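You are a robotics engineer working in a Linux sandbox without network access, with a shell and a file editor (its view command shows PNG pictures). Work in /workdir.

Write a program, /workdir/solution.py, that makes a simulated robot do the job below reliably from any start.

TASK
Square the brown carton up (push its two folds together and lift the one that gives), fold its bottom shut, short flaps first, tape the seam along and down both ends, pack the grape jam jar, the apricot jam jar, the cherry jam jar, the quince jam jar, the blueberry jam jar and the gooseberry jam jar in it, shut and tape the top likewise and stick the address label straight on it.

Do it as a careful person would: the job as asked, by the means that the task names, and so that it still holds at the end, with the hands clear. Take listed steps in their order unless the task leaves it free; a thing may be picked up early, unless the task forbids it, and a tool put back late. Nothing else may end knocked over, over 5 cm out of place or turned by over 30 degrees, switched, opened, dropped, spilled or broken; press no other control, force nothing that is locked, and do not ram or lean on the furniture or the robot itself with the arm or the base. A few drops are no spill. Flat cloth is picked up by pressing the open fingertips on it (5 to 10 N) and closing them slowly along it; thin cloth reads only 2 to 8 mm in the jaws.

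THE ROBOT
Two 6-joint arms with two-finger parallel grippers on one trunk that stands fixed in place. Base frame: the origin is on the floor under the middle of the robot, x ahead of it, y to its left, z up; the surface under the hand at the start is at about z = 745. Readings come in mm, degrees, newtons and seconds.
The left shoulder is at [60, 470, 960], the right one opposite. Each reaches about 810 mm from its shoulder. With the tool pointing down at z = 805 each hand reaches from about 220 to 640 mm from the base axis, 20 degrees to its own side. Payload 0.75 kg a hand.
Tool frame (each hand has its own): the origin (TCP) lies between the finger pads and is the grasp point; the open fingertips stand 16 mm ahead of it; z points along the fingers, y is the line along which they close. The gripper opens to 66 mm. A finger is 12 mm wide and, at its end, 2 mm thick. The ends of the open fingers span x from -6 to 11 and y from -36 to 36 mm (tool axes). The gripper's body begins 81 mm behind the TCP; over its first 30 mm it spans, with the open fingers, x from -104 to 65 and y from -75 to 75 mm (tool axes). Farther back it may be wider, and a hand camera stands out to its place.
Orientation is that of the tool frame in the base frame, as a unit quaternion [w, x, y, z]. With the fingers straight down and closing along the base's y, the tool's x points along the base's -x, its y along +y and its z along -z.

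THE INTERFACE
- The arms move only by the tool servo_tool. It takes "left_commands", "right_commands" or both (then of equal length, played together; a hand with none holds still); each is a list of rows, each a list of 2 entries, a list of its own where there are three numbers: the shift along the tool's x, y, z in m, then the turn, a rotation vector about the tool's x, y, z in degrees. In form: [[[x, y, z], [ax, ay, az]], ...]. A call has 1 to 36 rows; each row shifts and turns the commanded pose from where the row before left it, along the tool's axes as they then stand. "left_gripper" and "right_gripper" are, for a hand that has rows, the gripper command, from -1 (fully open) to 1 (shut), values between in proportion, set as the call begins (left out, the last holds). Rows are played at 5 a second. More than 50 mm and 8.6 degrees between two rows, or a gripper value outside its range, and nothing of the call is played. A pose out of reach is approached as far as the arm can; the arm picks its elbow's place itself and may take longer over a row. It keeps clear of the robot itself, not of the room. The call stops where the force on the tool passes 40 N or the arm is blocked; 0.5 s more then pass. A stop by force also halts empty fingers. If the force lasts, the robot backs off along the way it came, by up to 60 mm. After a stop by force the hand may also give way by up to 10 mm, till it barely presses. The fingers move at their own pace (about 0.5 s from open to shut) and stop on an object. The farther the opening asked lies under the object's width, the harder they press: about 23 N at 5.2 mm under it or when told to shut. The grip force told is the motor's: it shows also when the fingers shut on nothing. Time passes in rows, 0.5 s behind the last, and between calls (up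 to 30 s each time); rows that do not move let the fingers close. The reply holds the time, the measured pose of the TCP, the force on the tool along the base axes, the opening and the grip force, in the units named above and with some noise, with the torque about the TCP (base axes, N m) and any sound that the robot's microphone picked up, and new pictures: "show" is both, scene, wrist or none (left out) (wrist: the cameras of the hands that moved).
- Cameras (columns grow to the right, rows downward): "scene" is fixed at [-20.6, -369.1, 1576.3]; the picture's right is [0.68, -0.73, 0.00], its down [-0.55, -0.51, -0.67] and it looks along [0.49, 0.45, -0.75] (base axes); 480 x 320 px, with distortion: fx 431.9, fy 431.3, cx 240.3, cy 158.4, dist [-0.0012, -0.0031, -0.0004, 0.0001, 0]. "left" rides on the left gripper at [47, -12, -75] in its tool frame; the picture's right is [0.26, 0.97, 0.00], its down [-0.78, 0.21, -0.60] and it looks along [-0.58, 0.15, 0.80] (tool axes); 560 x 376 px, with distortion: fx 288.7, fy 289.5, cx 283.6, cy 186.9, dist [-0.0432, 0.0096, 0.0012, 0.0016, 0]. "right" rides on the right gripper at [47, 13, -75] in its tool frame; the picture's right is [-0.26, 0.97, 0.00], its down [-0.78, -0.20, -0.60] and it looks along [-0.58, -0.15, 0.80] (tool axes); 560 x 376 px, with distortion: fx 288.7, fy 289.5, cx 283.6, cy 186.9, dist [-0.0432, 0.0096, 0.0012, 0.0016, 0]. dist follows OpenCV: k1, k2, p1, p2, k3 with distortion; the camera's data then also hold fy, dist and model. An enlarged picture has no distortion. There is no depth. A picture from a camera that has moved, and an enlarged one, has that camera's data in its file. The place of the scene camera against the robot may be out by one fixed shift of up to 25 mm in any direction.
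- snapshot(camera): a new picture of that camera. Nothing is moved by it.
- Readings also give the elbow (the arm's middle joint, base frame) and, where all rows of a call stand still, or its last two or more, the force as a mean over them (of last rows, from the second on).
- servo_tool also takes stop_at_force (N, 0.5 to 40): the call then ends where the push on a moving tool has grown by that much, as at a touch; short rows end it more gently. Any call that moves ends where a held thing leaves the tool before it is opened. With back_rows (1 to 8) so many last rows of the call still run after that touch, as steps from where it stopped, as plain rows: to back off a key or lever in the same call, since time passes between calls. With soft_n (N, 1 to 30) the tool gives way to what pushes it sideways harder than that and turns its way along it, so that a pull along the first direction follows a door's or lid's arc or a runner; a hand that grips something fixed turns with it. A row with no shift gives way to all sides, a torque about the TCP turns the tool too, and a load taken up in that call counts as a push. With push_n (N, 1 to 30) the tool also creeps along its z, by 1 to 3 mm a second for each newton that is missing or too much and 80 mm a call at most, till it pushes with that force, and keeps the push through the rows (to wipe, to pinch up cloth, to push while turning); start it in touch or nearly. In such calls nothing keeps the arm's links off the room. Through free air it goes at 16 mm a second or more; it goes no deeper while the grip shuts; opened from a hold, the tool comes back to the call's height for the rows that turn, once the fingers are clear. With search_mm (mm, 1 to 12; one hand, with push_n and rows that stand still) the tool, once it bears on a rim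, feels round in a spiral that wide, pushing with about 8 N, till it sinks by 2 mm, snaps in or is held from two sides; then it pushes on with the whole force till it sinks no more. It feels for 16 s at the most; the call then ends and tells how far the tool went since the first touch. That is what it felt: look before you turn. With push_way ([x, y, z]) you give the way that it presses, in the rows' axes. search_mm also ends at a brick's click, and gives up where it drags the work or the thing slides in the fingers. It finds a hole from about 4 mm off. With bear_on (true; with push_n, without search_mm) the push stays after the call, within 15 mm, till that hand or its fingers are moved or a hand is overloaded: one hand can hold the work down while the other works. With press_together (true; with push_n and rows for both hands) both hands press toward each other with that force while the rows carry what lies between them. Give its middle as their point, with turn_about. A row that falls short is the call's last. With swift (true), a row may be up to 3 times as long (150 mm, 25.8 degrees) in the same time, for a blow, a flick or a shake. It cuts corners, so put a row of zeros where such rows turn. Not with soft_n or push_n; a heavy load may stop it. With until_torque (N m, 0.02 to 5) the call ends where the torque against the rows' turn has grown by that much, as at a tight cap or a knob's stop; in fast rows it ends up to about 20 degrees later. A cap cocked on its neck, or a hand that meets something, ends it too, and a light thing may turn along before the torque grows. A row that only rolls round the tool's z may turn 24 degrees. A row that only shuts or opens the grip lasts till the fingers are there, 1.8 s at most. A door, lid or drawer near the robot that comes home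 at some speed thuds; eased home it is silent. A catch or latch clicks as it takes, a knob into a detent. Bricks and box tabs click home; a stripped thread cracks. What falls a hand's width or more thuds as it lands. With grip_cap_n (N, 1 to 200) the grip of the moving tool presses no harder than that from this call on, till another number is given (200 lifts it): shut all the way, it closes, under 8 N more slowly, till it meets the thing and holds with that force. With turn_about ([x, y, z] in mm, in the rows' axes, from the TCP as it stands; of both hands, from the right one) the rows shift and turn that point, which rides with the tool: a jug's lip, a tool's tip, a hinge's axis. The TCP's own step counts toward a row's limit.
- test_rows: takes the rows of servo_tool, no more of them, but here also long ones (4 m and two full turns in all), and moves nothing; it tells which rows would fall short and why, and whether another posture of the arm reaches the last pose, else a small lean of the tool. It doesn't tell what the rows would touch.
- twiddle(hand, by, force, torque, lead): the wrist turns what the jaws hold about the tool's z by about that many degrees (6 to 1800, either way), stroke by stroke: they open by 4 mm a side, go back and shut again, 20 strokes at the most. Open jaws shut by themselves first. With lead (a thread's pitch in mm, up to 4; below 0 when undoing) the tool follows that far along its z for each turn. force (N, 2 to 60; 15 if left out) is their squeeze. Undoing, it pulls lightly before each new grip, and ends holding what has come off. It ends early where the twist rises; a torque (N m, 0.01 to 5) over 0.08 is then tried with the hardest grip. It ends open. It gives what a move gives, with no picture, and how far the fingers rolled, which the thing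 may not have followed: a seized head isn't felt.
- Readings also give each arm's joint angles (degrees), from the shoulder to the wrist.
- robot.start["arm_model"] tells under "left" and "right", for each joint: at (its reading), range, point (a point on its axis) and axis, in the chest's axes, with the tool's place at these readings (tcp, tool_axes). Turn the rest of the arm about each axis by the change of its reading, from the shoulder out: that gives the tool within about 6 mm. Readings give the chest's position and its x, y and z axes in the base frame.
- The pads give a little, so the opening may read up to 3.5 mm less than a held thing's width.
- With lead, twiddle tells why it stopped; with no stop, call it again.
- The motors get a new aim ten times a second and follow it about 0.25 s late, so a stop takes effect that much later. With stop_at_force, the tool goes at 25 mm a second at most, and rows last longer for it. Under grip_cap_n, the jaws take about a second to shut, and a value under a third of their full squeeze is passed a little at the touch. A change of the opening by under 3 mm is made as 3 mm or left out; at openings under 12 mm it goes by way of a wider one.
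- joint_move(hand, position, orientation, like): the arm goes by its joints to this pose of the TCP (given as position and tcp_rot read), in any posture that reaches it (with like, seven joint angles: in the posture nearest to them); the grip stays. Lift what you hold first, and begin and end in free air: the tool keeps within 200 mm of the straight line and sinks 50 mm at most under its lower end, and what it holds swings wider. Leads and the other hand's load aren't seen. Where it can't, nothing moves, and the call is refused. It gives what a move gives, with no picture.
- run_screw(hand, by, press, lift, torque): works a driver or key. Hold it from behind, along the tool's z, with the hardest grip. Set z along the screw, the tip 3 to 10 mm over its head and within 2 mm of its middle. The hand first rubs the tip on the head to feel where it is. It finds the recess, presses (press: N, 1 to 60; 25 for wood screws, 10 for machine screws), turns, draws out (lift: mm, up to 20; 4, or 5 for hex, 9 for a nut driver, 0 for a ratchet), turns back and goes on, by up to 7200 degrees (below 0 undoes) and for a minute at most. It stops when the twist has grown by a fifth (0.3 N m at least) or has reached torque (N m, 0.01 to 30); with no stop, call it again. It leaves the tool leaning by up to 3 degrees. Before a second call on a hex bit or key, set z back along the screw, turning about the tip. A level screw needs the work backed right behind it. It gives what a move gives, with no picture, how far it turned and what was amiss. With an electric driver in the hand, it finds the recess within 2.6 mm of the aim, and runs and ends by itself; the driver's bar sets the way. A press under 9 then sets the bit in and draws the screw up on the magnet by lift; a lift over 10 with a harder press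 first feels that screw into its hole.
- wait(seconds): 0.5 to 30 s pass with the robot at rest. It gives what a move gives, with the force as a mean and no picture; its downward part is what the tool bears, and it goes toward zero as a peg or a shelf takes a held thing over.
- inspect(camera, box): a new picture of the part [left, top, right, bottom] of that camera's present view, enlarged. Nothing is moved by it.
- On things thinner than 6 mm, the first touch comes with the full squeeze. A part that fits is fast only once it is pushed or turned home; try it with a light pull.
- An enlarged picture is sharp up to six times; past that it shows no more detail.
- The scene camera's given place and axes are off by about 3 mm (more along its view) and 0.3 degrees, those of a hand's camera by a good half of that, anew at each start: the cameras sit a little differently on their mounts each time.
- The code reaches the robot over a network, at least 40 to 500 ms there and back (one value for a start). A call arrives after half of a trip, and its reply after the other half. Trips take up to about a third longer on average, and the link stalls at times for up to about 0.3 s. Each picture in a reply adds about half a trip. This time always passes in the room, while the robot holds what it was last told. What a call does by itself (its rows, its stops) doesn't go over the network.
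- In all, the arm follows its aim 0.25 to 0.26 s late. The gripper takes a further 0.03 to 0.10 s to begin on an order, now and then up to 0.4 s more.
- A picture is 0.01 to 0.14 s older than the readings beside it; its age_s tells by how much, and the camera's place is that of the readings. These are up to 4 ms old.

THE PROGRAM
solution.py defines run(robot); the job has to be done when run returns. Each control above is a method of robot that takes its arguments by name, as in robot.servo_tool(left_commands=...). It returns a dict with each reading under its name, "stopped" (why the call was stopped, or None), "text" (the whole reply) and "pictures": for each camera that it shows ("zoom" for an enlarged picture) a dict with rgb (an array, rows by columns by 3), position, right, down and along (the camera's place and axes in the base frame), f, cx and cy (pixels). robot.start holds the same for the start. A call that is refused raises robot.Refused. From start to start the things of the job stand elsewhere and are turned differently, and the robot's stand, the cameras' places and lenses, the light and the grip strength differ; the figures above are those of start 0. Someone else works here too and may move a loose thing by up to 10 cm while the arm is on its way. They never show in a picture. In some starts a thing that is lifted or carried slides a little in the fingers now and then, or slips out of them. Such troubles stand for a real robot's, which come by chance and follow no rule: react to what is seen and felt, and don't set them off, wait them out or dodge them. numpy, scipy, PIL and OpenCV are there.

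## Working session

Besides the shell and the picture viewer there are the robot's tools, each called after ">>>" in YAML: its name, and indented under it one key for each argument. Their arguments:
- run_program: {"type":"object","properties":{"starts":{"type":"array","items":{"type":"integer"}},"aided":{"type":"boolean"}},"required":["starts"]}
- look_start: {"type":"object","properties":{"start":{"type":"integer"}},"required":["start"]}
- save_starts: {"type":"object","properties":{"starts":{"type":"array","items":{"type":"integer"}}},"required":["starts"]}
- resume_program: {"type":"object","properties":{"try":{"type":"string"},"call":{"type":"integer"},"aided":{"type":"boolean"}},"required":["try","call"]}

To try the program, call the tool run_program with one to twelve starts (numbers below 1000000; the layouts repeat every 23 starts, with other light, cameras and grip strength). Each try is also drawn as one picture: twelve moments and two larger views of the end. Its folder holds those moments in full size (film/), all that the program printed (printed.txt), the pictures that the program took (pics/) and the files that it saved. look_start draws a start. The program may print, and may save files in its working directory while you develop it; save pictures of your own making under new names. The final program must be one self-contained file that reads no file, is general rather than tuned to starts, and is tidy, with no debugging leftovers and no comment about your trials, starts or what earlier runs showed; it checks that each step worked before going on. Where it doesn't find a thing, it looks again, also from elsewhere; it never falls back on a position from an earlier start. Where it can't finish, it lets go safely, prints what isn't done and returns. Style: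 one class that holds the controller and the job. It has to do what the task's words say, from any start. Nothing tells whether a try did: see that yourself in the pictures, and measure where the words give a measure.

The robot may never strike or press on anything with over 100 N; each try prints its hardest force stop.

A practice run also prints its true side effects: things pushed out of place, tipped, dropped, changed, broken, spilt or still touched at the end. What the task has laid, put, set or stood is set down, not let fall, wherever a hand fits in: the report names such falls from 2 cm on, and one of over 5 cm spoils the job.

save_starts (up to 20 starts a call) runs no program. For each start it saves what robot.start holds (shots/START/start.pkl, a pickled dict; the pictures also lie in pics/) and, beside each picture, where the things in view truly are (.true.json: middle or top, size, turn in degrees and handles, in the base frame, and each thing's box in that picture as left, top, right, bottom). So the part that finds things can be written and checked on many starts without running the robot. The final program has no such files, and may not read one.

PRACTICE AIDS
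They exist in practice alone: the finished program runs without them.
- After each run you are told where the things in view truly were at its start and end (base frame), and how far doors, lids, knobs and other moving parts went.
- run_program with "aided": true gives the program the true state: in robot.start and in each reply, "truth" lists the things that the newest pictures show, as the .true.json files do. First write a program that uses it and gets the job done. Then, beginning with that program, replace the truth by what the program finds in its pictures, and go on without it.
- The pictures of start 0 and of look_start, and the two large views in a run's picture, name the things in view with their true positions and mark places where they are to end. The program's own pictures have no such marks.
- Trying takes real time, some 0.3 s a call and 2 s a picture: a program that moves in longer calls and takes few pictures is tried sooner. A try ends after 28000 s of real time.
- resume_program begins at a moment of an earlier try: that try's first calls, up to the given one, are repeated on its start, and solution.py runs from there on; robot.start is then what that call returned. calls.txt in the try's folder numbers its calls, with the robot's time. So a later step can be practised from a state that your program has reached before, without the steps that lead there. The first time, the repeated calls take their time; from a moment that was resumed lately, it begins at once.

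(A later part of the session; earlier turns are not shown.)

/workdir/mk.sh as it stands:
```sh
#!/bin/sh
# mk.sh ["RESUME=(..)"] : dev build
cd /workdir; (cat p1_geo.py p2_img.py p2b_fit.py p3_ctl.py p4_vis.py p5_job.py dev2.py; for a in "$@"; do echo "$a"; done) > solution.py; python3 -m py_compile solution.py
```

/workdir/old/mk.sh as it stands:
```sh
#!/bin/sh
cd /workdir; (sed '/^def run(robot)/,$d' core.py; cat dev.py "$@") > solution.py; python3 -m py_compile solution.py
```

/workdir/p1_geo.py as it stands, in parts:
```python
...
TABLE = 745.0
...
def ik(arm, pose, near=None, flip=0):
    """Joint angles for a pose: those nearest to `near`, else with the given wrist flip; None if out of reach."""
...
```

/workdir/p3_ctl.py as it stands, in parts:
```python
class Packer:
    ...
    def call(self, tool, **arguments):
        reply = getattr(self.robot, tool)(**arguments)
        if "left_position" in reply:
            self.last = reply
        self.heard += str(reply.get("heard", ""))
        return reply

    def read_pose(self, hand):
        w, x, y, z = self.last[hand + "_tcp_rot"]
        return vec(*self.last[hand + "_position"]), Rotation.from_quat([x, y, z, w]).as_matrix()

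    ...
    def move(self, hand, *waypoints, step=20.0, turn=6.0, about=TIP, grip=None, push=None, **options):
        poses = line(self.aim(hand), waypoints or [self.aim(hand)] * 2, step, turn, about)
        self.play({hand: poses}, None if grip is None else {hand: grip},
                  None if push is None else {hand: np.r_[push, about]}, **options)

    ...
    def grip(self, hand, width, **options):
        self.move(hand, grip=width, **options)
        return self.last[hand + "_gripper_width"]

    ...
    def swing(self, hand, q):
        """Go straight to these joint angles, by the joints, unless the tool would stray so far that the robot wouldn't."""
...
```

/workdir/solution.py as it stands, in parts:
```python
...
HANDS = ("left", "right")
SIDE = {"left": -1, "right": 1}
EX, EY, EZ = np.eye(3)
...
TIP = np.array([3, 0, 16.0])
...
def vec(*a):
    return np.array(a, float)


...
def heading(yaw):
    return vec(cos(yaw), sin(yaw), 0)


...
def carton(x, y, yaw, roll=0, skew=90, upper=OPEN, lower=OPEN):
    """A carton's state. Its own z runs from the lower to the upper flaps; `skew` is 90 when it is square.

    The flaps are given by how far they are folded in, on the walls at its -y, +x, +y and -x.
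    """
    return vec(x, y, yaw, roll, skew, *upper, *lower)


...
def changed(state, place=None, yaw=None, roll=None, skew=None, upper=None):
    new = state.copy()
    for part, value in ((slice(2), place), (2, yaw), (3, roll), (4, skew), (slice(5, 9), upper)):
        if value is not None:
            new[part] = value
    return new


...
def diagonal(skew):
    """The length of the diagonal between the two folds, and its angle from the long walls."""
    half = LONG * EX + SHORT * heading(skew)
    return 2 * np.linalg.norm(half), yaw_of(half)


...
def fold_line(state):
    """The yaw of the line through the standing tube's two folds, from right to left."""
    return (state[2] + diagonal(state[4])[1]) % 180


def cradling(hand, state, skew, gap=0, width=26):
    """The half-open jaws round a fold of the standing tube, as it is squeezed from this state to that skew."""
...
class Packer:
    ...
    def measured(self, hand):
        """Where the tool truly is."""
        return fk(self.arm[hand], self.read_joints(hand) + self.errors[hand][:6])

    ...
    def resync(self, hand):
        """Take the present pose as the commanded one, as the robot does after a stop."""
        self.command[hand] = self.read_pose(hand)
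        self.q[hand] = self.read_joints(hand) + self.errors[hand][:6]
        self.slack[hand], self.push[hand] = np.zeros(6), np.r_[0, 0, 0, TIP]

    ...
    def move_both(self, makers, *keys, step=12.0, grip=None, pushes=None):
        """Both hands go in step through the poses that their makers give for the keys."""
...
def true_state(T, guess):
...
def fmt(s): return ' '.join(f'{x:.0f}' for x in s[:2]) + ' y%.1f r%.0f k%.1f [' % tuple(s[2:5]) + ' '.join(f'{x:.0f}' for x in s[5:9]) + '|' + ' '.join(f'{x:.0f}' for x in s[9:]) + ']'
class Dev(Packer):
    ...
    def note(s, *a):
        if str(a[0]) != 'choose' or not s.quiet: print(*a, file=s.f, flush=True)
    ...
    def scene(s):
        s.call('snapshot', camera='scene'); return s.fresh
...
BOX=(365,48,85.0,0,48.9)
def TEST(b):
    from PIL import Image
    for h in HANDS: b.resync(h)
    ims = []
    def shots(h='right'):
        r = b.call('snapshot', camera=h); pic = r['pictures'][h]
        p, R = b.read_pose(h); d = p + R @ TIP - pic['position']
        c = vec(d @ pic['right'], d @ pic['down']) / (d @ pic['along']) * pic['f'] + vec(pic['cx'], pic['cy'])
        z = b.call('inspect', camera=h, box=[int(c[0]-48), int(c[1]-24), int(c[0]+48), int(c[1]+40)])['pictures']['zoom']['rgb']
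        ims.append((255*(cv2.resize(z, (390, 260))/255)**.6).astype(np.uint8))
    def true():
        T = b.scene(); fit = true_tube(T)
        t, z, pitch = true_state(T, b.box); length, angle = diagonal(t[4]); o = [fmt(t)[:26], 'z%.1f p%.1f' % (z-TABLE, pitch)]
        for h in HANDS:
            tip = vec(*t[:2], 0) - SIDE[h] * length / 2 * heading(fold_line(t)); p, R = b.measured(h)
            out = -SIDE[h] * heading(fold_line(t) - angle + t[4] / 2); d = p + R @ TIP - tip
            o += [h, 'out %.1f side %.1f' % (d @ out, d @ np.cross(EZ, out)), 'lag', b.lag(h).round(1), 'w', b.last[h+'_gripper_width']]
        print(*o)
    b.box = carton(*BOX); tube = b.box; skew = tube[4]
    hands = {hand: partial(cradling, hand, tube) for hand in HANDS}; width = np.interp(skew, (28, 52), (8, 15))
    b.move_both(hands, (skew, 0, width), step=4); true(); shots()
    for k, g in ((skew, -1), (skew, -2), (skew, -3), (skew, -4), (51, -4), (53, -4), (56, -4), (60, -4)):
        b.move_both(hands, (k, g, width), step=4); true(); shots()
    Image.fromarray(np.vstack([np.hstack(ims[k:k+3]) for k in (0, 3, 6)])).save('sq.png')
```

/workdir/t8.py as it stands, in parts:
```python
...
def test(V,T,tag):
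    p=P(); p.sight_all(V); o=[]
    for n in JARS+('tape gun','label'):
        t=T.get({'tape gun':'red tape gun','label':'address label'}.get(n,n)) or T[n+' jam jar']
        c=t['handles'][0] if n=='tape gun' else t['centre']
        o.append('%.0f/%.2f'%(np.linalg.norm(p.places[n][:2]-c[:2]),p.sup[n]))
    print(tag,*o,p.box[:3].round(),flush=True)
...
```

```bash
cd /workdir; grep -n "def opened" -A8 p1_geo.py; grep -n "def hooking" -A14 p1_geo.py; grep -n "def pinning" -A10 p1_geo.py; sed -n 530,556p p1_geo.py; grep -h "r90" runs/140_*/log.txt | grep BOX | awk '{print $6}' | tr '\n' ' '
```

```text
440:def opened(flat):
441-    """The flat as it springs back once its far fold has been raised."""
442-    return changed(flat, flat[:2] - 15 * heading(flat[2])[:2], skew=39)
443-
444-
445-def is_shut(state, lower=False):
446-    return state[5 + 4 * lower:9 + 4 * lower].min() > 72
447-
448-
508:def hooking(side, aside, rise, state, angle, beyond=0, radius=2 * SHORT):
509-    """One finger behind the flat's far fold, which has risen by the angle."""
510-    middle, u, v = ground(state)
511-    point = middle + (LONG - SHORT + beyond + radius * cos(angle)) * u + side * aside * v + radius * sin(angle) * EZ
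512-    return claw(point, -u, side * v, rise, side)
513-
514-
515-def fold_line(state):
516-    """The yaw of the line through the standing tube's two folds, from right to left."""
517-    return (state[2] + diagonal(state[4])[1]) % 180
518-
519-
520-def cradling(hand, state, skew, gap=0, width=26):
521-    """The half-open jaws round a fold of the standing tube, as it is squeezed from this state to that skew."""
522-    length, angle = diagonal(skew)
496:def pinning(side, state, along, lean, turn, roll, across, height):
497-    """The shut fingers, aslant, on the ledge by which the flat's lower flap juts out on the right (side 1) or left.
498-
499-    Once they are on it, the hand leans back out of the way of the rising walls.
500-    """
501-    middle, u, v = ground(state)
502-    v = side * v
503-    way = rot(EZ, side * turn) @ v
504-    R = frame(slant(way, np.interp(across, (104, 108), (47, lean))), x=roll * np.cross(way, EZ))
505-    return tips_at(middle + along * u - (across + 1 + 6 * abs(sin(turn))) * v + (height + 1.4) * EZ, R)
506-
def carrying(start, end, lift, flap, along, turn, pitch, roll, higher=0):
    """Poses that take an upper long flap in the jaws, lift the carton by it and set it down in another state.

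    The jaws bend the flap outward: by the pitch as they take it, and then by as much as the carton's weight does.
    Near an end of the flap they take it higher up and leave toward its middle, or a finger would catch on the next flap.
    """
    own, outward = own_plates(start), (flap - 1) * EY
    point, out = own[flap][0] + vec(along, 0, HINGE[0] + 14), rot(EZ, end[2]) @ outward

    def holding(share, bend):
        (M, K), hinge = carton_pose(start + (end - start) * share, own), np.cross(EZ, outward)
        return tips_at(M + K @ (point + higher * rot(hinge, min(bend, 18))[:, 2]),
                       K @ rot(hinge, bend) @ frame(rot(EY, turn) @ -EZ, y=roll * EY))

    taking, down_again = holding(0, pitch), moved(holding(1, 8), 3 * EZ + 10 * out)
    held = [moved(holding(share, 10), np.interp(share, (0.5, 1), (lift, lift - 1.5 * higher)) * EZ)
            for share in np.linspace(max(pitch - 10, 0) / 90, 1, 10)]
    landing = moved(down_again, 14 * EZ - 14 * out)
    leaving = [moved(backed(down_again, back), -0.28 * along * heading(end[2])) for back in (12, 80 - higher)]
    return [moved(taking, (75 - higher) * carton_pose(start, own)[1][:, 2]), taking, *held, landing, down_again, *leaving]


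def folding(M, way, long, width, along, lean, side, roll, angle, radius, out=0):
    """A finger's pad on the outside of a flap."""
    point = on_flap(M, way, long, angle, radius) + along * np.cross(EZ, way) - out * way
    return fork(point, way, lean, side, roll, width)

k4.1 k3.7 k31.1 k86.9 k2.7 k37.6 k86.0 k2.4 k1.6 k2.7 k39.5 k88.5 k2.4 k2.0 k1.6 k37.3 k86.1 k3.5 k1.7 k38.1 k89.0 k3.7 k3.6 k37.0 k87.4 k1.9 k3.2 k0.2 k38.2 k90.0 k2.4 k40.8 k88.1 k3.9 k1.7 k35.6 k86.0 k3.8 k3.9 k39.9 k87.1 k3.3 k38.3 k87.5 k4.1 k3.6 k4.0 k38.7 k87.4 
```

```bash
cd /workdir && cat > /tmp/test.py <<'E'
def TEST(b):
    for h in HANDS: b.resync(h)
    rng = np.random.default_rng(SEED); b.box = carton(*BOX); home = b.box.copy()
    def true():
        t, z, pitch = true_state(b.scene(), b.box); length, angle = diagonal(t[4]); o = []
        for h in HANDS:
            tip = vec(*t[:2], 0) - SIDE[h] * length / 2 * heading(fold_line(t)); p, R = b.measured(h)
            out = -SIDE[h] * heading(fold_line(t) - angle + t[4] / 2); d = p + R @ TIP - tip
            o += [d @ out, d @ np.cross(EZ, out)]
        return t, vec(*o)
    def at(hand, tube, *key): return cradling(hand, tube, *key)
    hands = {hand: partial(at, hand) for hand in HANDS}
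    b.move_both(hands, (home, home[4], 25), step=8)
    res = {}
    for trial in range(TRIALS):
        width = WIDTHS[trial % len(WIDTHS)]
        t, _ = true(); b.box = t
        if not 38 < t[4] < 56 or abs(t[3]) > 5: b.note('lost', fmt(t)); break
        tube = t + np.r_[rng.normal(0, 1.2, 2), rng.normal(0, .5), 0, rng.normal(0, .7), np.zeros(8)]; skew = tube[4]
        try:
            b.move_both(hands, (tube, skew, 25), grip=60, step=15)
            b.move_both(hands, (tube, skew, 10), grip=60, step=15)
            b.move_both(hands, (tube, skew, 7), grip=26)
            b.move_both(hands, (tube, skew, 5, width), step=5)
            b.move_both(hands, (tube, skew, 5, width), grip=width)
            b.move_both(hands, (tube, skew, 0, width), step=4)
            lag = sum(np.linalg.norm(b.lag(hand)[:2]) for hand in HANDS); t0, o0 = true(); w0 = [b.last[h+'_gripper_width'] for h in HANDS]
            if lag > 6.5: raise RuntimeError('guard %.1f' % lag)
            b.move_both(hands, *[(tube, a, -4, width) for a in np.linspace(skew, skew + 26.5, 6)], step=10)
            t1, o1 = true(); ok = max(abs(o1[1]), abs(o1[3])) < 6; w1 = [b.last[h+'_gripper_width'] for h in HANDS]
            b.note('T', width, 'ok ' if ok else 'POP', 'k%.0f' % skew, 'lag%.1f' % lag, o0, w0, '->', 'k%.0f' % t1[4], o1, w1)
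            res.setdefault(width, []).append(int(ok))
            if ok:
                goal = changed(tube, home[:2], tube[2] + fold_line(home) - fold_line(tube))
                b.move_both(hands, (goal, skew + 26.5, -4, width), step=5); tube = goal
            b.move_both(hands, *[(tube, a, 0, width) for a in np.linspace(skew + 26.5, skew, 5)], (tube, skew, 30), step=10)
        except RuntimeError as e:
            b.note('T', width, 'ERR', str(e)[:70], o0, w0); res.setdefault(width, []).append('E')
            b.move_both(hands, (tube, skew, 30), step=10)
    print(res)
E
./mk.sh "RESUME=('140_start278',1)" "BOX=(365,48,85.0,0,48.9)" "SEED=0;TRIALS=42;WIDTHS=(10,11.5,13,14.3,16,18)" "$(cat /tmp/test.py)"; sed -i 's/^def TEST(b):/def TEST(b):\n    o0 = w0 = 0/' solution.py
```

```text
(no output)
```

>>> resume_program:
  try: "140_start278"
  call: 114
  aided: true

```text
start 278: the program ran to its end; ended at 382 s after 86 calls; force stops 0; side effects: none; picture: runs/143_start278/film.png
truly, at the start (base frame, mm): grape jam jar middle [389.0, 363.0, 783.0], turned -61.0 degrees; brown carton inside top [304.0, -100.0, 818.0], turned 1.0 degrees; apricot jam jar middle [422.0, 279.0, 783.0], turned -83.0 degrees; cherry jam jar middle [471.0, 395.0, 783.0], turned -49.0 degrees; quince jam jar middle [504.0, 311.0, 783.0], turned -74.0 degrees; blueberry jam jar middle [553.0, 427.0, 783.0], turned -69.0 degrees; gooseberry jam jar middle [586.0, 344.0, 783.0], turned -57.0 degrees; address label middle [406.0, -248.0, 820.0], turned -79.0 degrees; brown carton left wall middle [273.0, -58.0, 753.0], turned to 2.0 degrees (shut 90.0, open 0.0); brown carton back wall middle [443.0, -55.0, 756.0], turned to 178.0 degrees (shut 90.0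, open 0.0); brown carton front top flap middle [301.0, 26.0, 747.0], turned to 0.0 degrees (shut 90.0, open 0.0); brown carton left top flap middle [271.0, 22.0, 753.0], turned to 0.0 degrees (shut 90.0, open 0.0); brown carton back top flap middle [441.0, 29.0, 756.0], turned to 0.0 degrees (shut 90.0, open 0.0); brown carton left bottom flap middle [275.0, -138.0, 753.0], turned to 0.0 degrees (shut 90.0, open 0.0); brown carton front bottom flap middle [305.0, -141.0, 747.0], turned to 0.0 degrees (shut 90.0, open 0.0); brown carton back bottom flap middle [445.0, -138.0, 756.0], turned to 0.0 degrees (shut 90.0, open 0.0)
truly, at the end (base frame, mm): brown carton middle [420.0, 3.0, 864.0], turned 81.0 degrees; grape jam jar middle [389.0, 363.0, 783.0], turned -61.0 degrees; brown carton inside top [349.0, 14.0, 906.0], turned 81.0 degrees; apricot jam jar middle [422.0, 279.0, 783.0], turned -83.0 degrees; cherry jam jar middle [471.0, 395.0, 783.0], turned -49.0 degrees; quince jam jar middle [504.0, 311.0, 783.0], turned -74.0 degrees; blueberry jam jar middle [553.0, 427.0, 783.0], turned -69.0 degrees; gooseberry jam jar middle [586.0, 344.0, 783.0], turned -57.0 degrees; address label middle [406.0, -248.0, 820.0], turned -79.0 degrees; brown carton right wall middle [381.0, 149.0, 864.0], turned to 58.9 degrees (shut 90.0, open 0.0); brown carton left wall middle [348.0, -52.0, 864.0], turned to 58.9 degrees (shut 90.0, open 0.0); brown carton left bottom flap middle [348.0, -52.0, 944.0], turned to 0.0 degrees (shut 90.0, open 0.0); brown carton right bottom flap middle [381.0, 149.0, 944.0], turned to -0.0 degrees (shut 90.0, open 0.0); brown carton back wall middle [309.0, 93.0, 864.0], turned to 121.1 degrees (shut 90.0, open 0.0); brown carton front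 bottom flap middle [420.0, 3.0, 948.0], turned to 0.2 degrees (shut 90.0, open 0.0); brown carton back bottom flap middle [307.0, 94.0, 948.0], turned to -2.7 degrees (shut 90.0, open 0.0)
truly, parts that move: brown carton left wall turns from 90 (shut) to 0 (open) degrees: 2 at the start, 2 to 79.7 on the way, 58.9 at the end; brown carton back wall turns from 90 (shut) to 0 (open) degrees: 178 at the start, 100.3 to 178 on the way, 121.1 at the end; brown carton front top flap turns from 90 (shut) to 0 (open) degrees: 0 at the start, 0 to 0 on the way, 0 at the end; brown carton left top flap turns from 90 (shut) to 0 (open) degrees: 0 at the start, 0 to 0 on the way, 0 at the end; brown carton back top flap turns from 90 (shut) to 0 (open) degrees: 0 at the start, 0 to 0 on the way, 0 at the end; brown carton left bottom flap turns from 90 (shut) to 0 (open) degrees: 0 at the start, 0 to 0 on the way, 0 at the end; brown carton front bottom flap turns from 90 (shut) to 0 (open) degrees: 0 at the start, 0 to 0.2 on the way, 0.2 at the end; brown carton back bottom flap turns from 90 (shut) to 0 (open) degrees: 0 at the start, -2.7 to 0 on the way, -2.7 at the end
{10: ['E', 'E'], 11.5: ['E', 'E'], 13: ['E', 1], 14.3: ['E'], 16: ['E'], 18: ['E']}
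```

```bash
cd /workdir && grep -vE "^\." runs/143_start278/log.txt | cut -c1-170
```

```text
T 10 ERR guard 7.6 [-0.  -1.4  2.2  2.4] [9.2, 9.4]
T 11.5 ERR guard 8.0 [ 3.   2.2 -0.3  1.8] [11.1, 11.6]
T 13 ERR guard 6.6 [-3.7 -1.9 -1.7  2.1] [13.3, 13.2]
T 14.3 ERR guard 6.8 [-5.6 -2.  -3.6  1.9] [14.6, 13.7]
T 16 ERR guard 7.3 [-7.7 -1.8 -5.5  1.6] [16.0, 15.8]
T 18 ERR guard 6.6 [-10.4  -1.9  -8.3   1.8] [18.3, 18.3]
T 10 ERR guard 7.1 [ 2.7 -3.6  0.9  1.6] [9.9, 10.4]
T 11.5 ERR guard 7.8 [-2.  -1.8 -0.1  2.4] [11.3, 11.8]
T 13 ok  k50 lag6.0 [-4.  -1.4 -2.2  2.2] [13.0, 13.4] -> k79 [-1.4 -2.1  1.   1.7] [13.4, 13.4]
lost 364 48 y81.2 r-0 k58.9 [0 -0 -3 0|0 0 0 0]
END t382 calls 134 real 143 cpu 1
```

```bash
cd /workdir && python3 - <<'E'
s=open('/tmp/test.py').read()
s=s.replace("    b.move_both(hands, (home, home[4], 25), step=8)\n","""    o0 = w0 = 0
    b.move_both(hands, (home, home[4], 45), step=8)
    for h in HANDS: b.swing(h, ik(b.arm[h], hands[h](home, home[4], 55), b.q[h]))
""")
s=s.replace("""        if not 38 <""","""        for again in range(2):
          if t[4] > 52.5:
            h = HANDS[int(t[1] > home[1])]; o = HANDS[int(t[1] <= home[1])]
            b.move_both(hands, (t, t[4], 50), grip=60, step=15)
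            b.move(h, hands[h](t, t[4], 0, 38), step=10); b.grip(h, 30); b.grip(h, 24 - 3*again); b.grip(h, 30); b.grip(h, 60); b.move(h, hands[h](t, t[4], 50))
            t, _ = true(); b.box = t
        if not 38 <""")
s=s.replace("38 < t[4] < 56","30 < t[4] < 60")
open('/tmp/test.py','w').write(s)
E
./mk.sh "RESUME=('140_start278',1)" "BOX=(365,48,85.0,0,48.9)" "SEED=0;TRIALS=42;WIDTHS=(10,11.5,13,14.3,16,18)" "$(cat /tmp/test.py)"
```

```text
(no output)
```

>>> resume_program:
  try: "140_start278"
  call: 114
  aided: true

```text
start 278: the program ran to its end; ended at 384 s after 77 calls; force stops 0; side effects: jam carton is still touched; jam carton left is still touched; picture: runs/144_start278/film.png
truly, at the start (base frame, mm): grape jam jar middle [389.0, 363.0, 783.0], turned -61.0 degrees; brown carton inside top [304.0, -100.0, 818.0], turned 1.0 degrees; apricot jam jar middle [422.0, 279.0, 783.0], turned -83.0 degrees; cherry jam jar middle [471.0, 395.0, 783.0], turned -49.0 degrees; quince jam jar middle [504.0, 311.0, 783.0], turned -74.0 degrees; blueberry jam jar middle [553.0, 427.0, 783.0], turned -69.0 degrees; gooseberry jam jar middle [586.0, 344.0, 783.0], turned -57.0 degrees; address label middle [406.0, -248.0, 820.0], turned -79.0 degrees; brown carton left wall middle [273.0, -58.0, 753.0], turned to 2.0 degrees (shut 90.0, open 0.0); brown carton back wall middle [443.0, -55.0, 756.0], turned to 178.0 degrees (shut 90.0, open 0.0); brown carton front top flap middle [301.0, 26.0, 747.0], turned to 0.0 degrees (shut 90.0, open 0.0); brown carton left top flap middle [271.0, 22.0, 753.0], turned to 0.0 degrees (shut 90.0, open 0.0); brown carton back top flap middle [441.0, 29.0, 756.0], turned to 0.0 degrees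 (shut 90.0, open 0.0); brown carton left bottom flap middle [275.0, -138.0, 753.0], turned to 0.0 degrees (shut 90.0, open 0.0); brown carton front bottom flap middle [305.0, -141.0, 747.0], turned to 0.0 degrees (shut 90.0, open 0.0); brown carton back bottom flap middle [445.0, -138.0, 756.0], turned to 0.0 degrees (shut 90.0, open 0.0)
truly, at the end (base frame, mm): brown carton middle [403.0, -36.0, 864.0], turned 97.0 degrees; grape jam jar middle [389.0, 363.0, 783.0], turned -61.0 degrees; brown carton inside top [332.0, -44.0, 906.0], turned 97.0 degrees; apricot jam jar middle [422.0, 279.0, 783.0], turned -83.0 degrees; cherry jam jar middle [471.0, 395.0, 783.0], turned -49.0 degrees; quince jam jar middle [504.0, 311.0, 783.0], turned -74.0 degrees; blueberry jam jar middle [553.0, 427.0, 783.0], turned -69.0 degrees; gooseberry jam jar middle [586.0, 344.0, 783.0], turned -57.0 degrees; address label middle [406.0, -248.0, 820.0], turned -79.0 degrees; brown carton left wall middle [383.0, -72.0, 864.0], turned to 17.0 degrees (shut 90.0, open 0.0); brown carton left bottom flap middle [383.0, -72.0, 944.0], turned to 0.0 degrees (shut 90.0, open 0.0); brown carton front bottom flap middle [403.0, -36.0, 948.0], turned to 0.2 degrees (shut 90.0, open 0.0); brown carton right wall middle [363.0, 128.0, 864.0], turned to 17.0 degrees (shut 90.0, open 0.0); brown carton right bottom flap middle [363.0, 128.0, 944.0], turned to -0.0 degrees (shut 90.0, open 0.0); brown carton left top flap middle [383.0, -72.0, 784.0], turned to -1.2 degrees (shut 90.0, open 0.0); brown carton back wall middle [343.0, 92.0, 864.0], turned to 163.0 degrees (shut 90.0, open 0.0)
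truly, parts that move: brown carton left wall turns from 90 (shut) to 0 (open) degrees: 2 at the start, 2 to 79.3 on the way, 17 at the end; brown carton back wall turns from 90 (shut) to 0 (open) degrees: 178 at the start, 100.7 to 178 on the way, 163 at the end; brown carton front top flap turns from 90 (shut) to 0 (open) degrees: 0 at the start, 0 to 1.1 on the way, 1 at the end; brown carton left top flap turns from 90 (shut) to 0 (open) degrees: 0 at the start, -1.2 to 0 on the way, -1.2 at the end; brown carton back top flap turns from 90 (shut) to 0 (open) degrees: 0 at the start, 0 to 0 on the way, 0 at the end; brown carton left bottom flap turns from 90 (shut) to 0 (open) degrees: 0 at the start, 0 to 0 on the way, 0 at the end; brown carton front bottom flap turns from 90 (shut) to 0 (open) degrees: 0 at the start, 0 to 0.2 on the way, 0.2 at the end; brown carton back bottom flap turns from 90 (shut) to 0 (open) degrees: 0 at the start, -2.7 to 0 on the way, -2.6 at the end
{10: [1], 11.5: [1], 13: [1, 'E'], 14.3: [1]}
```

```bash
cd /workdir && grep -vE "^\." runs/144_start278/log.txt | cut -c1-170 | sed -E 's/ +/ /g'
```

```text
T 10 ok k49 lag3.3 [ 2.2 -0. 2.3 2.2] [9.2, 9.2] -> k77 [1.6 4. 3.2 1.4] [9.2, 9.7]
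T 11.5 ok k44 lag3.8 [ 0.5 -0.3 -0.9 2.1] [11.9, 11.6] -> k74 [ 2.1 5.2 3.9 -5.3] [11.1, 11.2]
T 13 ok k52 lag1.2 [-3.1 -1.4 -1.6 2.2] [12.9, 13.3] -> k77 [-1.7 -2. 0.9 1.7] [13.7, 13.4]
T 13 ERR stopped in row 4 (left hand): the held thing left the tool; the comman [-3.1 -1.4 -1.6 2.2] [12.9, 13.3]
T 14.3 ok k35 lag5.5 [-8. -2.1 -6.8 1.6] [14.7, 14.6] -> k19 [-21.2 -2.1 -24.1 2. ] [14.8, 15.7]
lost 373 28 y96.7 r0 k17.0 [0 -0 -3 0|0 1 0 -1]
END t383 calls 125 real 150 cpu 1
```

```bash
cd /workdir && python3 - <<'E'
s=open('/tmp/test.py').read()
a=s.index("        for again in range(2):"); z=s.index("        if not 30 <")
s=s[:a]+"""        for again in range(3):
          if t[4] > 51.5:
            h = HANDS[int(t[1] < home[1])]
            try:
                b.move_both(hands, (t, t[4], 55), grip=60, step=15)
                b.move(h, hands[h](t, t[4], 2, 38), step=10)
                for w in range(32, 15, -3):
                    b.grip(h, w)
                    if true()[0][4] < 42: break
                b.grip(h, 60); b.move(h, hands[h](t, t[4], 55))
            except RuntimeError as e: b.note('flatten', str(e)[:60]); b.grip(h, 60)
            t, _ = true(); b.box = t
        if t[4] < 44: width = round(float(np.interp(t[4], (28, 44), (8, 11))))
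"""+s[z:]
s=s.replace("30 < t[4] < 60","22 < t[4] < 60")
s=s.replace("""            b.move_both(hands, (tube, skew, 30), step=10)
    print""","""            for h in HANDS: b.grip(h, 40)
            b.move_both(hands, (tube, skew, 30), step=10)
    print""")
open('/tmp/test.py','w').write(s)
E
./mk.sh "RESUME=('140_start278',1)" "BOX=(365,48,85.0,0,48.9)" "SEED=1;TRIALS=45;WIDTHS=(14.3,12,10.5)" "$(cat /tmp/test.py)"
```

```text
(no output)
```

>>> resume_program:
  try: "140_start278"
  call: 114
  aided: true

```text
start 278: the program ran to its end; ended at 1206 s after 574 calls; force stops 0; side effects: none; picture: runs/145_start278/film.png
truly, at the start (base frame, mm): grape jam jar middle [389.0, 363.0, 783.0], turned -61.0 degrees; brown carton inside top [304.0, -100.0, 818.0], turned 1.0 degrees; apricot jam jar middle [422.0, 279.0, 783.0], turned -83.0 degrees; cherry jam jar middle [471.0, 395.0, 783.0], turned -49.0 degrees; quince jam jar middle [504.0, 311.0, 783.0], turned -74.0 degrees; blueberry jam jar middle [553.0, 427.0, 783.0], turned -69.0 degrees; gooseberry jam jar middle [586.0, 344.0, 783.0], turned -57.0 degrees; address label middle [406.0, -248.0, 820.0], turned -79.0 degrees; brown carton left wall middle [273.0, -58.0, 753.0], turned to 2.0 degrees (shut 90.0, open 0.0); brown carton back wall middle [443.0, -55.0, 756.0], turned to 178.0 degrees (shut 90.0, open 0.0); brown carton front top flap middle [301.0, 26.0, 747.0], turned to 0.0 degrees (shut 90.0, open 0.0); brown carton left top flap middle [271.0, 22.0, 753.0], turned to 0.0 degrees (shut 90.0, open 0.0); brown carton back top flap middle [441.0, 29.0, 756.0], turned to 0.0 degrees (shut 90.0, open 0.0); brown carton left bottom flap middle [275.0,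 -138.0, 753.0], turned to 0.0 degrees (shut 90.0, open 0.0); brown carton front bottom flap middle [305.0, -141.0, 747.0], turned to 0.0 degrees (shut 90.0, open 0.0); brown carton back bottom flap middle [445.0, -138.0, 756.0], turned to 0.0 degrees (shut 90.0, open 0.0)
truly, at the end (base frame, mm): brown carton middle [554.0, -58.0, 864.0], turned 90.0 degrees; grape jam jar middle [389.0, 363.0, 783.0], turned -61.0 degrees; brown carton inside top [483.0, -58.0, 906.0], turned 90.0 degrees; apricot jam jar middle [422.0, 279.0, 783.0], turned -83.0 degrees; cherry jam jar middle [471.0, 395.0, 783.0], turned -49.0 degrees; quince jam jar middle [504.0, 311.0, 783.0], turned -74.0 degrees; blueberry jam jar middle [553.0, 427.0, 783.0], turned -69.0 degrees; gooseberry jam jar middle [586.0, 344.0, 783.0], turned -57.0 degrees; address label middle [406.0, -248.0, 820.0], turned -79.0 degrees; brown carton right wall middle [513.0, 100.0, 864.0], turned to 35.0 degrees (shut 90.0, open 0.0); brown carton left wall middle [511.0, -102.0, 864.0], turned to 35.0 degrees (shut 90.0, open 0.0); brown carton right bottom flap middle [513.0, 100.0, 944.0], turned to -0.0 degrees (shut 90.0, open 0.0); brown carton left bottom flap middle [511.0, -102.0, 944.0], turned to 0.0 degrees (shut 90.0, open 0.0); brown carton back wall middle [469.0, 56.0, 864.0], turned to 145.0 degrees (shut 90.0, open 0.0); brown carton back bottom flap middle [468.0, 56.0, 948.0], turned to -2.5 degrees (shut 90.0, open 0.0); brown carton front bottom flap middle [554.0, -58.0, 948.0], turned to 0.2 degrees (shut 90.0, open 0.0)
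truly, parts that move: brown carton left wall turns from 90 (shut) to 0 (open) degrees: 2 at the start, 2 to 77.8 on the way, 35 at the end; brown carton back wall turns from 90 (shut) to 0 (open) degrees: 178 at the start, 102.2 to 178 on the way, 145 at the end; brown carton front top flap turns from 90 (shut) to 0 (open) degrees: 0 at the start, 0 to 1 on the way, 0.8 at the end; brown carton left top flap turns from 90 (shut) to 0 (open) degrees: 0 at the start, -1.2 to 0 on the way, -1.1 at the end; brown carton back top flap turns from 90 (shut) to 0 (open) degrees: 0 at the start, 0 to 0 on the way, -0 at the end; brown carton left bottom flap turns from 90 (shut) to 0 (open) degrees: 0 at the start, 0 to 0 on the way, 0 at the end; brown carton front bottom flap turns from 90 (shut) to 0 (open) degrees: 0 at the start, 0 to 0.2 on the way, 0.2 at the end; brown carton back bottom flap turns from 90 (shut) to 0 (open) degrees: 0 at the start, -2.7 to 0 on the way, -2.5 at the end
{14.3: [0, 'E'], 10: [0, 1, 1, 1, 'E', 'E', 'E', 'E', 'E', 'E', 'E', 'E', 'E', 'E', 'E'], 11: [1, 'E', 'E', 'E', 'E', 'E'], 12: ['E'], 10.5: ['E'], 8: ['E', 'E', 'E', 'E', 'E', 'E', 'E'], 9: ['E', 'E', 'E', 'E', 'E', 'E', 'E', 'E', 'E', 'E', 'E', 'E', 'E', 'E', 'E']}
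```

```bash
cd /workdir && grep -vE "^\." runs/145_start278/log.txt | cut -c1-170 | sed -E 's/ +/ /g; s/\[ /[/g' | sort -s -k2,2n
```

```text
END t1206 calls 622 real 1017 cpu 7
T 8 ERR guard 7.1 [1.2 -8.2 3.4 -1.8] [8.7, 7.4]
T 8 ERR guard 13.8 [-3. -1.9 3.7 2.4] [9.0, 7.3]
T 8 ERR guard 11.8 [-2. -1.2 4.2 5.4] [9.0, 8.5]
T 8 ERR guard 12.5 [0.6 -1.5 4.3 4.6] [7.8, 7.8]
T 8 ERR guard 13.1 [0.3 -1.6 4.1 4.7] [8.3, 8.7]
T 8 ERR guard 11.6 [-0.1 -1.1 3.2 6.5] [11.5, 7.6]
T 8 ERR guard 9.4 [2.1 -6.7 0.7 2.6] [7.6, 12.0]
T 9 ERR guard 9.8 [-2.7 -1.4 1.3 2.1] [9.7, 9.0]
T 9 ERR guard 10.4 [-2.1 -1.9 3. 2. ] [9.4, 8.3]
T 9 ERR guard 10.6 [-2.2 -1.6 1.7 2.3] [9.1, 8.8]
T 9 ERR guard 10.5 [-0. -1.9 0.6 1.9] [8.4, 9.1]
T 9 ERR guard 12.8 [-3.1 -1.6 0.6 2.6] [8.4, 9.2]
T 9 ERR guard 10.1 [-0.9 -1.3 2.3 2.2] [8.8, 8.5]
T 9 ERR guard 17.6 [-2.7 -1.8 -3.4 3.9] [7.7, 7.1]
T 9 ERR guard 12.6 [-2.9 -1.3 3.6 8.3] [8.5, 9.8]
T 9 ERR guard 12.0 [-1.3 -2. -0.2 2.3] [9.1, 9.4]
T 9 ERR guard 13.0 [-0.6 -2.2 1.7 1.8] [8.5, 9.0]
T 9 ERR guard 13.0 [-0.1 -1.7 3.8 7.7] [8.5, 9.5]
T 9 ERR guard 14.7 [-2.6 -1.9 -0. 2.4] [9.5, 9.4]
T 9 ERR guard 13.8 [-1.1 -2.1 0.9 2.6] [9.2, 9.0]
T 9 ERR guard 13.2 [-0.9 -2.2 -0.9 2.6] [8.8, 7.7]
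T 9 ERR guard 14.1 [-1.4 -2.1 3.9 4.8] [9.4, 9.1]
T 10 POP k41 lag1.2 [-0.3 -1.4 0.3 2.3] [10.2, 10.1] -> k70 [0.8 -2.1 3.8 7.7] [9.9, 9.7]
T 10 ok k37 lag1.8 [2.8 1.1 0.4 2.1] [10.4, 10.1] -> k65 [1.7 4.6 1.7 1.9] [10.4, 10.6]
T 10 ok k38 lag3.0 [1.9 4. 1.4 2.3] [9.9, 9.2] -> k67 [2. 4. 2.2 2.2] [10.1, 9.7]
T 10 ok k37 lag2.4 [0.1 -0.9 0.7 2.1] [10.4, 9.9] -> k64 [-1.3 -1.7 1.6 1.9] [11.5, 10.5]
T 10 ERR stopped in row 5 (left hand): the held thing left the tool; the comman [0.1 -0.9 0.7 2.1] [10.4, 9.9]
T 10 ERR guard 8.1 [-0.9 -1.4 0.8 2.5] [9.7, 9.8]
T 10 ERR guard 7.1 [-1.2 -2.5 0.8 1.8] [9.9, 9.8]
T 10 ERR guard 10.4 [-2.9 -1.8 -0.7 2.4] [10.4, 10.4]
T 10 ERR guard 10.3 [-3. -1.8 -1. 1.8] [10.4, 8.7]
T 10 ERR guard 16.2 [-3.7 -1.9 -2.2 1.6] [8.5, 10.5]
T 10 ERR guard 10.8 [-4. -0.9 0.1 2.9] [10.6, 10.1]
T 10 ERR guard 14.4 [-3.4 -2.1 3.2 8.1] [10.6, 10.1]
T 10 ERR guard 13.3 [-0.8 -1.5 0. 2.8] [9.4, 10.4]
T 10 ERR guard 11.8 [-0.9 -2.3 -0.8 2.8] [9.5, 10.4]
T 10 ERR guard 12.2 [-7.7 -1.5 -4.8 2.9] [11.3, 10.8]
T 10.5 ERR guard 9.1 [-2.6 -1.8 0.4 2.2] [9.5, 10.5]
T 11 ok k42 lag5.5 [-2.4 -1.5 -0.2 1.7] [10.6, 10.9] -> k70 [-0.9 -1.9 0.8 1.7] [11.5, 11.8]
T 11 ERR stopped in row 1 (left hand): the held thing left the tool; the comman [-2.4 -1.5 -0.2 1.7] [10.6, 10.9]
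T 11 ERR guard 8.9 [-3. -2.1 -0.8 1.8] [11.2, 11.1]
T 11 ERR guard 8.8 [-3.4 -1.5 -0.3 2. ] [11.3, 11.1]
T 11 ERR guard 11.5 [-3. -1.7 -1.4 2.3] [11.5, 11.3]
T 11 ERR guard 15.3 [-10.9 -1.7 -9.4 2.4] [12.0, 11.5]
T 12 ERR guard 10.2 [-4.7 -1.8 -2. 1.8] [11.8, 12.5]
T 14.3 POP k48 lag1.7 [-3.1 -1.9 -3.3 2.1] [14.6, 14.7] -> k78 [-1.4 -1.2 3.9 9.3] [14.0, 14.6]
T 14.3 ERR guard 10.2 [-7.9 2.3 -26.2 -0.2] [14.3, 14.6]
```

```bash
cd /workdir && cat > /tmp/test2.py <<'E'
def TEST(b):
    from PIL import Image
    ims = []
    for h in HANDS: b.resync(h)
    b.box = carton(*BOX)
    for h in HANDS:
        r = b.call('snapshot', camera=h); pic = r['pictures'][h]
        p, R = b.read_pose(h); d = p + R @ TIP - pic['position']
        c = vec(d @ pic['right'], d @ pic['down']) / (d @ pic['along']) * pic['f'] + vec(pic['cx'], pic['cy'])
        z = b.call('inspect', camera=h, box=[int(c[0]-72), int(c[1]-40), int(c[0]+72), int(c[1]+56)])['pictures']['zoom']['rgb']
        ims.append((255*(cv2.resize(z, (480, 320))/255)**.6).astype(np.uint8))
    t, z, pitch = true_state(b.scene(), b.box); length, angle = diagonal(t[4]); o = [fmt(t), 'z%.1f p%.1f' % (z-TABLE, pitch)]
    for h in HANDS:
        tip = vec(*t[:2], 0) - SIDE[h] * length / 2 * heading(fold_line(t)); p, R = b.measured(h)
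        out = -SIDE[h] * heading(fold_line(t) - angle + t[4] / 2); d = p + R @ TIP - tip
        o += [h, 'out %.1f side %.1f' % (d @ out, d @ np.cross(EZ, out)), 'w', b.last[h+'_gripper_width'], b.last[h+'_grasp_force']]
    print(*o)
    Image.fromarray(np.hstack(ims)).save('sq.png')
E
./mk.sh "RESUME=('140_start284',1)" "BOX=(373,60,70.5,0,51)" "$(cat /tmp/test2.py)"
```

```text
(no output)
```

>>> resume_program:
  try: "140_start284"
  call: 116
  aided: true

```text
start 284: the program ran to its end; ended at 234 s after 5 calls; force stops 0; side effects: jam carton is still touched; jam carton right is still touched; jam carton back is still touched; jam carton left is still touched; picture: runs/146_start284/film.png
truly, at the start (base frame, mm): grape jam jar middle [435.0, 336.0, 783.0], turned 14.0 degrees; brown carton inside top [320.0, 14.0, 818.0], turned -2.0 degrees; apricot jam jar middle [524.0, 345.0, 783.0], turned -8.0 degrees; cherry jam jar middle [425.0, 423.0, 783.0], turned 26.0 degrees; quince jam jar middle [515.0, 433.0, 783.0], turned 1.0 degrees; blueberry jam jar middle [416.0, 511.0, 783.0], turned 6.0 degrees; gooseberry jam jar middle [505.0, 520.0, 783.0], turned 18.0 degrees; address label middle [421.0, -208.0, 820.0], turned -81.0 degrees; brown carton left wall middle [291.0, 57.0, 753.0], turned to 2.0 degrees (shut 90.0, open 0.0); brown carton left bottom flap middle [289.0, -23.0, 753.0], turned to 0.0 degrees (shut 90.0, open 0.0); brown carton front bottom flap middle [319.0, -28.0, 747.0], turned to 0.0 degrees (shut 90.0, open 0.0); brown carton back wall middle [461.0, 52.0, 756.0], turned to 178.0 degrees (shut 90.0, open 0.0); brown carton back bottom flap middle [459.0, -32.0, 756.0], turned to 0.0 degrees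 (shut 90.0, open 0.0); brown carton left top flap middle [294.0, 137.0, 753.0], turned to 0.0 degrees (shut 90.0, open 0.0); brown carton front top flap middle [324.0, 140.0, 747.0], turned to 0.0 degrees (shut 90.0, open 0.0); brown carton back top flap middle [464.0, 136.0, 756.0], turned to 0.0 degrees (shut 90.0, open 0.0)
truly, at the end (base frame, mm): brown carton middle [409.0, -7.0, 864.0], turned 76.0 degrees; grape jam jar middle [435.0, 336.0, 783.0], turned 14.0 degrees; brown carton inside top [339.0, 11.0, 906.0], turned 76.0 degrees; apricot jam jar middle [524.0, 345.0, 783.0], turned -8.0 degrees; cherry jam jar middle [425.0, 423.0, 783.0], turned 26.0 degrees; quince jam jar middle [515.0, 433.0, 783.0], turned 1.0 degrees; blueberry jam jar middle [416.0, 511.0, 783.0], turned 6.0 degrees; gooseberry jam jar middle [505.0, 520.0, 783.0], turned 18.0 degrees; address label middle [421.0, -208.0, 820.0], turned -81.0 degrees; brown carton left wall middle [350.0, -41.0, 864.0], turned to 40.1 degrees (shut 90.0, open 0.0); brown carton right wall middle [403.0, 154.0, 864.0], turned to 40.1 degrees (shut 90.0, open 0.0); brown carton right bottom flap middle [403.0, 154.0, 944.0], turned to -0.0 degrees (shut 90.0, open 0.0); brown carton left bottom flap middle [350.0, -41.0, 944.0], turned to 0.2 degrees (shut 90.0, open 0.0); brown carton back wall middle [344.0, 120.0, 864.0], turned to 140.0 degrees (shut 90.0, open 0.0); brown carton back bottom flap middle [344.0, 120.0, 948.0], turned to -1.1 degrees (shut 90.0, open 0.0); brown carton front bottom flap middle [409.0, -7.0, 948.0], turned to -0.0 degrees (shut 90.0, open 0.0)
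truly, parts that move: brown carton left wall turns from 90 (shut) to 0 (open) degrees: 2 at the start, 2 to 99.6 on the way, 40.1 at the end; brown carton left bottom flap turns from 90 (shut) to 0 (open) degrees: 0 at the start, 0 to 0.2 on the way, 0.2 at the end; brown carton front bottom flap turns from 90 (shut) to 0 (open) degrees: 0 at the start, 0 to 1.4 on the way, -0 at the end; brown carton back wall turns from 90 (shut) to 0 (open) degrees: 178 at the start, 80.4 to 178 on the way, 140 at the end; brown carton back bottom flap turns from 90 (shut) to 0 (open) degrees: 0 at the start, -11.3 to 0.8 on the way, -1.1 at the end; brown carton left top flap turns from 90 (shut) to 0 (open) degrees: 0 at the start, -0.9 to 0 on the way, -0.9 at the end; brown carton front top flap turns from 90 (shut) to 0 (open) degrees: 0 at the start, 0 to 2.4 on the way, 0.4 at the end; brown carton back top flap turns from 90 (shut) to 0 (open) degrees: 0 at the start, 0 to 2.5 on the way, 0.6 at the end
376 56 y75.6 r-0 k40.3 [-0 -0 -1 0|0 0 0 0] z118.8 p0.0 left out -4.1 side -2.1 w 12.0 32.7 right out -3.3 side 0.2 w 12.0 31.3
```

View /workdir/runs/146_start284/sq.png

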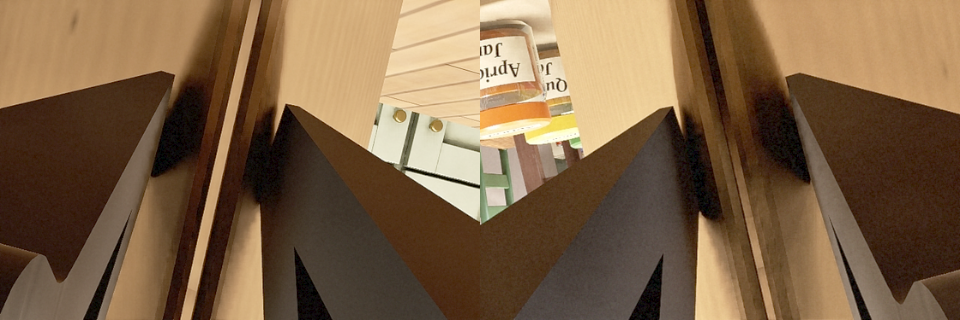

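```bash
cd /workdir && cat > /tmp/test3.py <<'E'
def TEST(b):
    for h in HANDS: b.resync(h)
    b.box = carton(*BOX); home = b.box.copy()
    def true(tag):
        t, z, pitch = true_state(b.scene(), b.box); length, angle = diagonal(t[4]); o = [tag, 'k%.0f' % t[4]]
        for h in HANDS:
            tip = vec(*t[:2], 0) - SIDE[h] * length / 2 * heading(fold_line(t)); p, R = b.measured(h)
            out = -SIDE[h] * heading(fold_line(t) - angle + t[4] / 2); d = p + R @ TIP - tip
            o += ['| %.1f %.1f lag %.1f w %.1f g %.1f' % (d @ out, d @ np.cross(EZ, out), np.linalg.norm(b.lag(h)[:2]), b.last[h+'_gripper_width'], b.last[h+'_grasp_force'])]
        b.note(*o); return t
    def at(hand, tube, *key): return cradling(hand, tube, *key)
    hands = {hand: partial(at, hand) for hand in HANDS}
    b.move_both(hands, (home, home[4], 45), step=8)
    for h in HANDS: b.swing(h, ik(b.arm[h], hands[h](home, home[4], 55), b.q[h]))
    for grips in VARIANTS:
        tube = true('== %s' % (grips,)); skew = tube[4]; width = grips[-1]
        try:
            b.move_both(hands, (tube, skew, 25), grip=60, step=15)
            b.move_both(hands, (tube, skew, 7), grip=26)
            b.move_both(hands, (tube, skew, 12, width), step=5)
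            for g in grips: b.move_both(hands, (tube, skew, 12, width), grip=g)
            b.move_both(hands, (tube, skew, 0, width), step=4); true('0')
            for a, g in ((0, -2), (0, -4), (2, -4), (4, -4), (6, -4)):
                b.move_both(hands, (tube, skew + a, g, width), step=4); true('%d %d' % (a, g))
            b.move_both(hands, (tube, skew, 0, width), (tube, skew, 30), step=10)
        except RuntimeError as e:
            b.note('ERR', str(e)[:70]); b.move_both(hands, (tube, skew, 30), grip=40, step=10)
E
./mk.sh "RESUME=('140_start278',1)" "BOX=(365,48,85.0,0,48.9)" "VARIANTS=[(6,14.3),(14.3,),(6,14.3),(14.3,)]" "$(cat /tmp/test3.py)"
```

```text
(no output)
```

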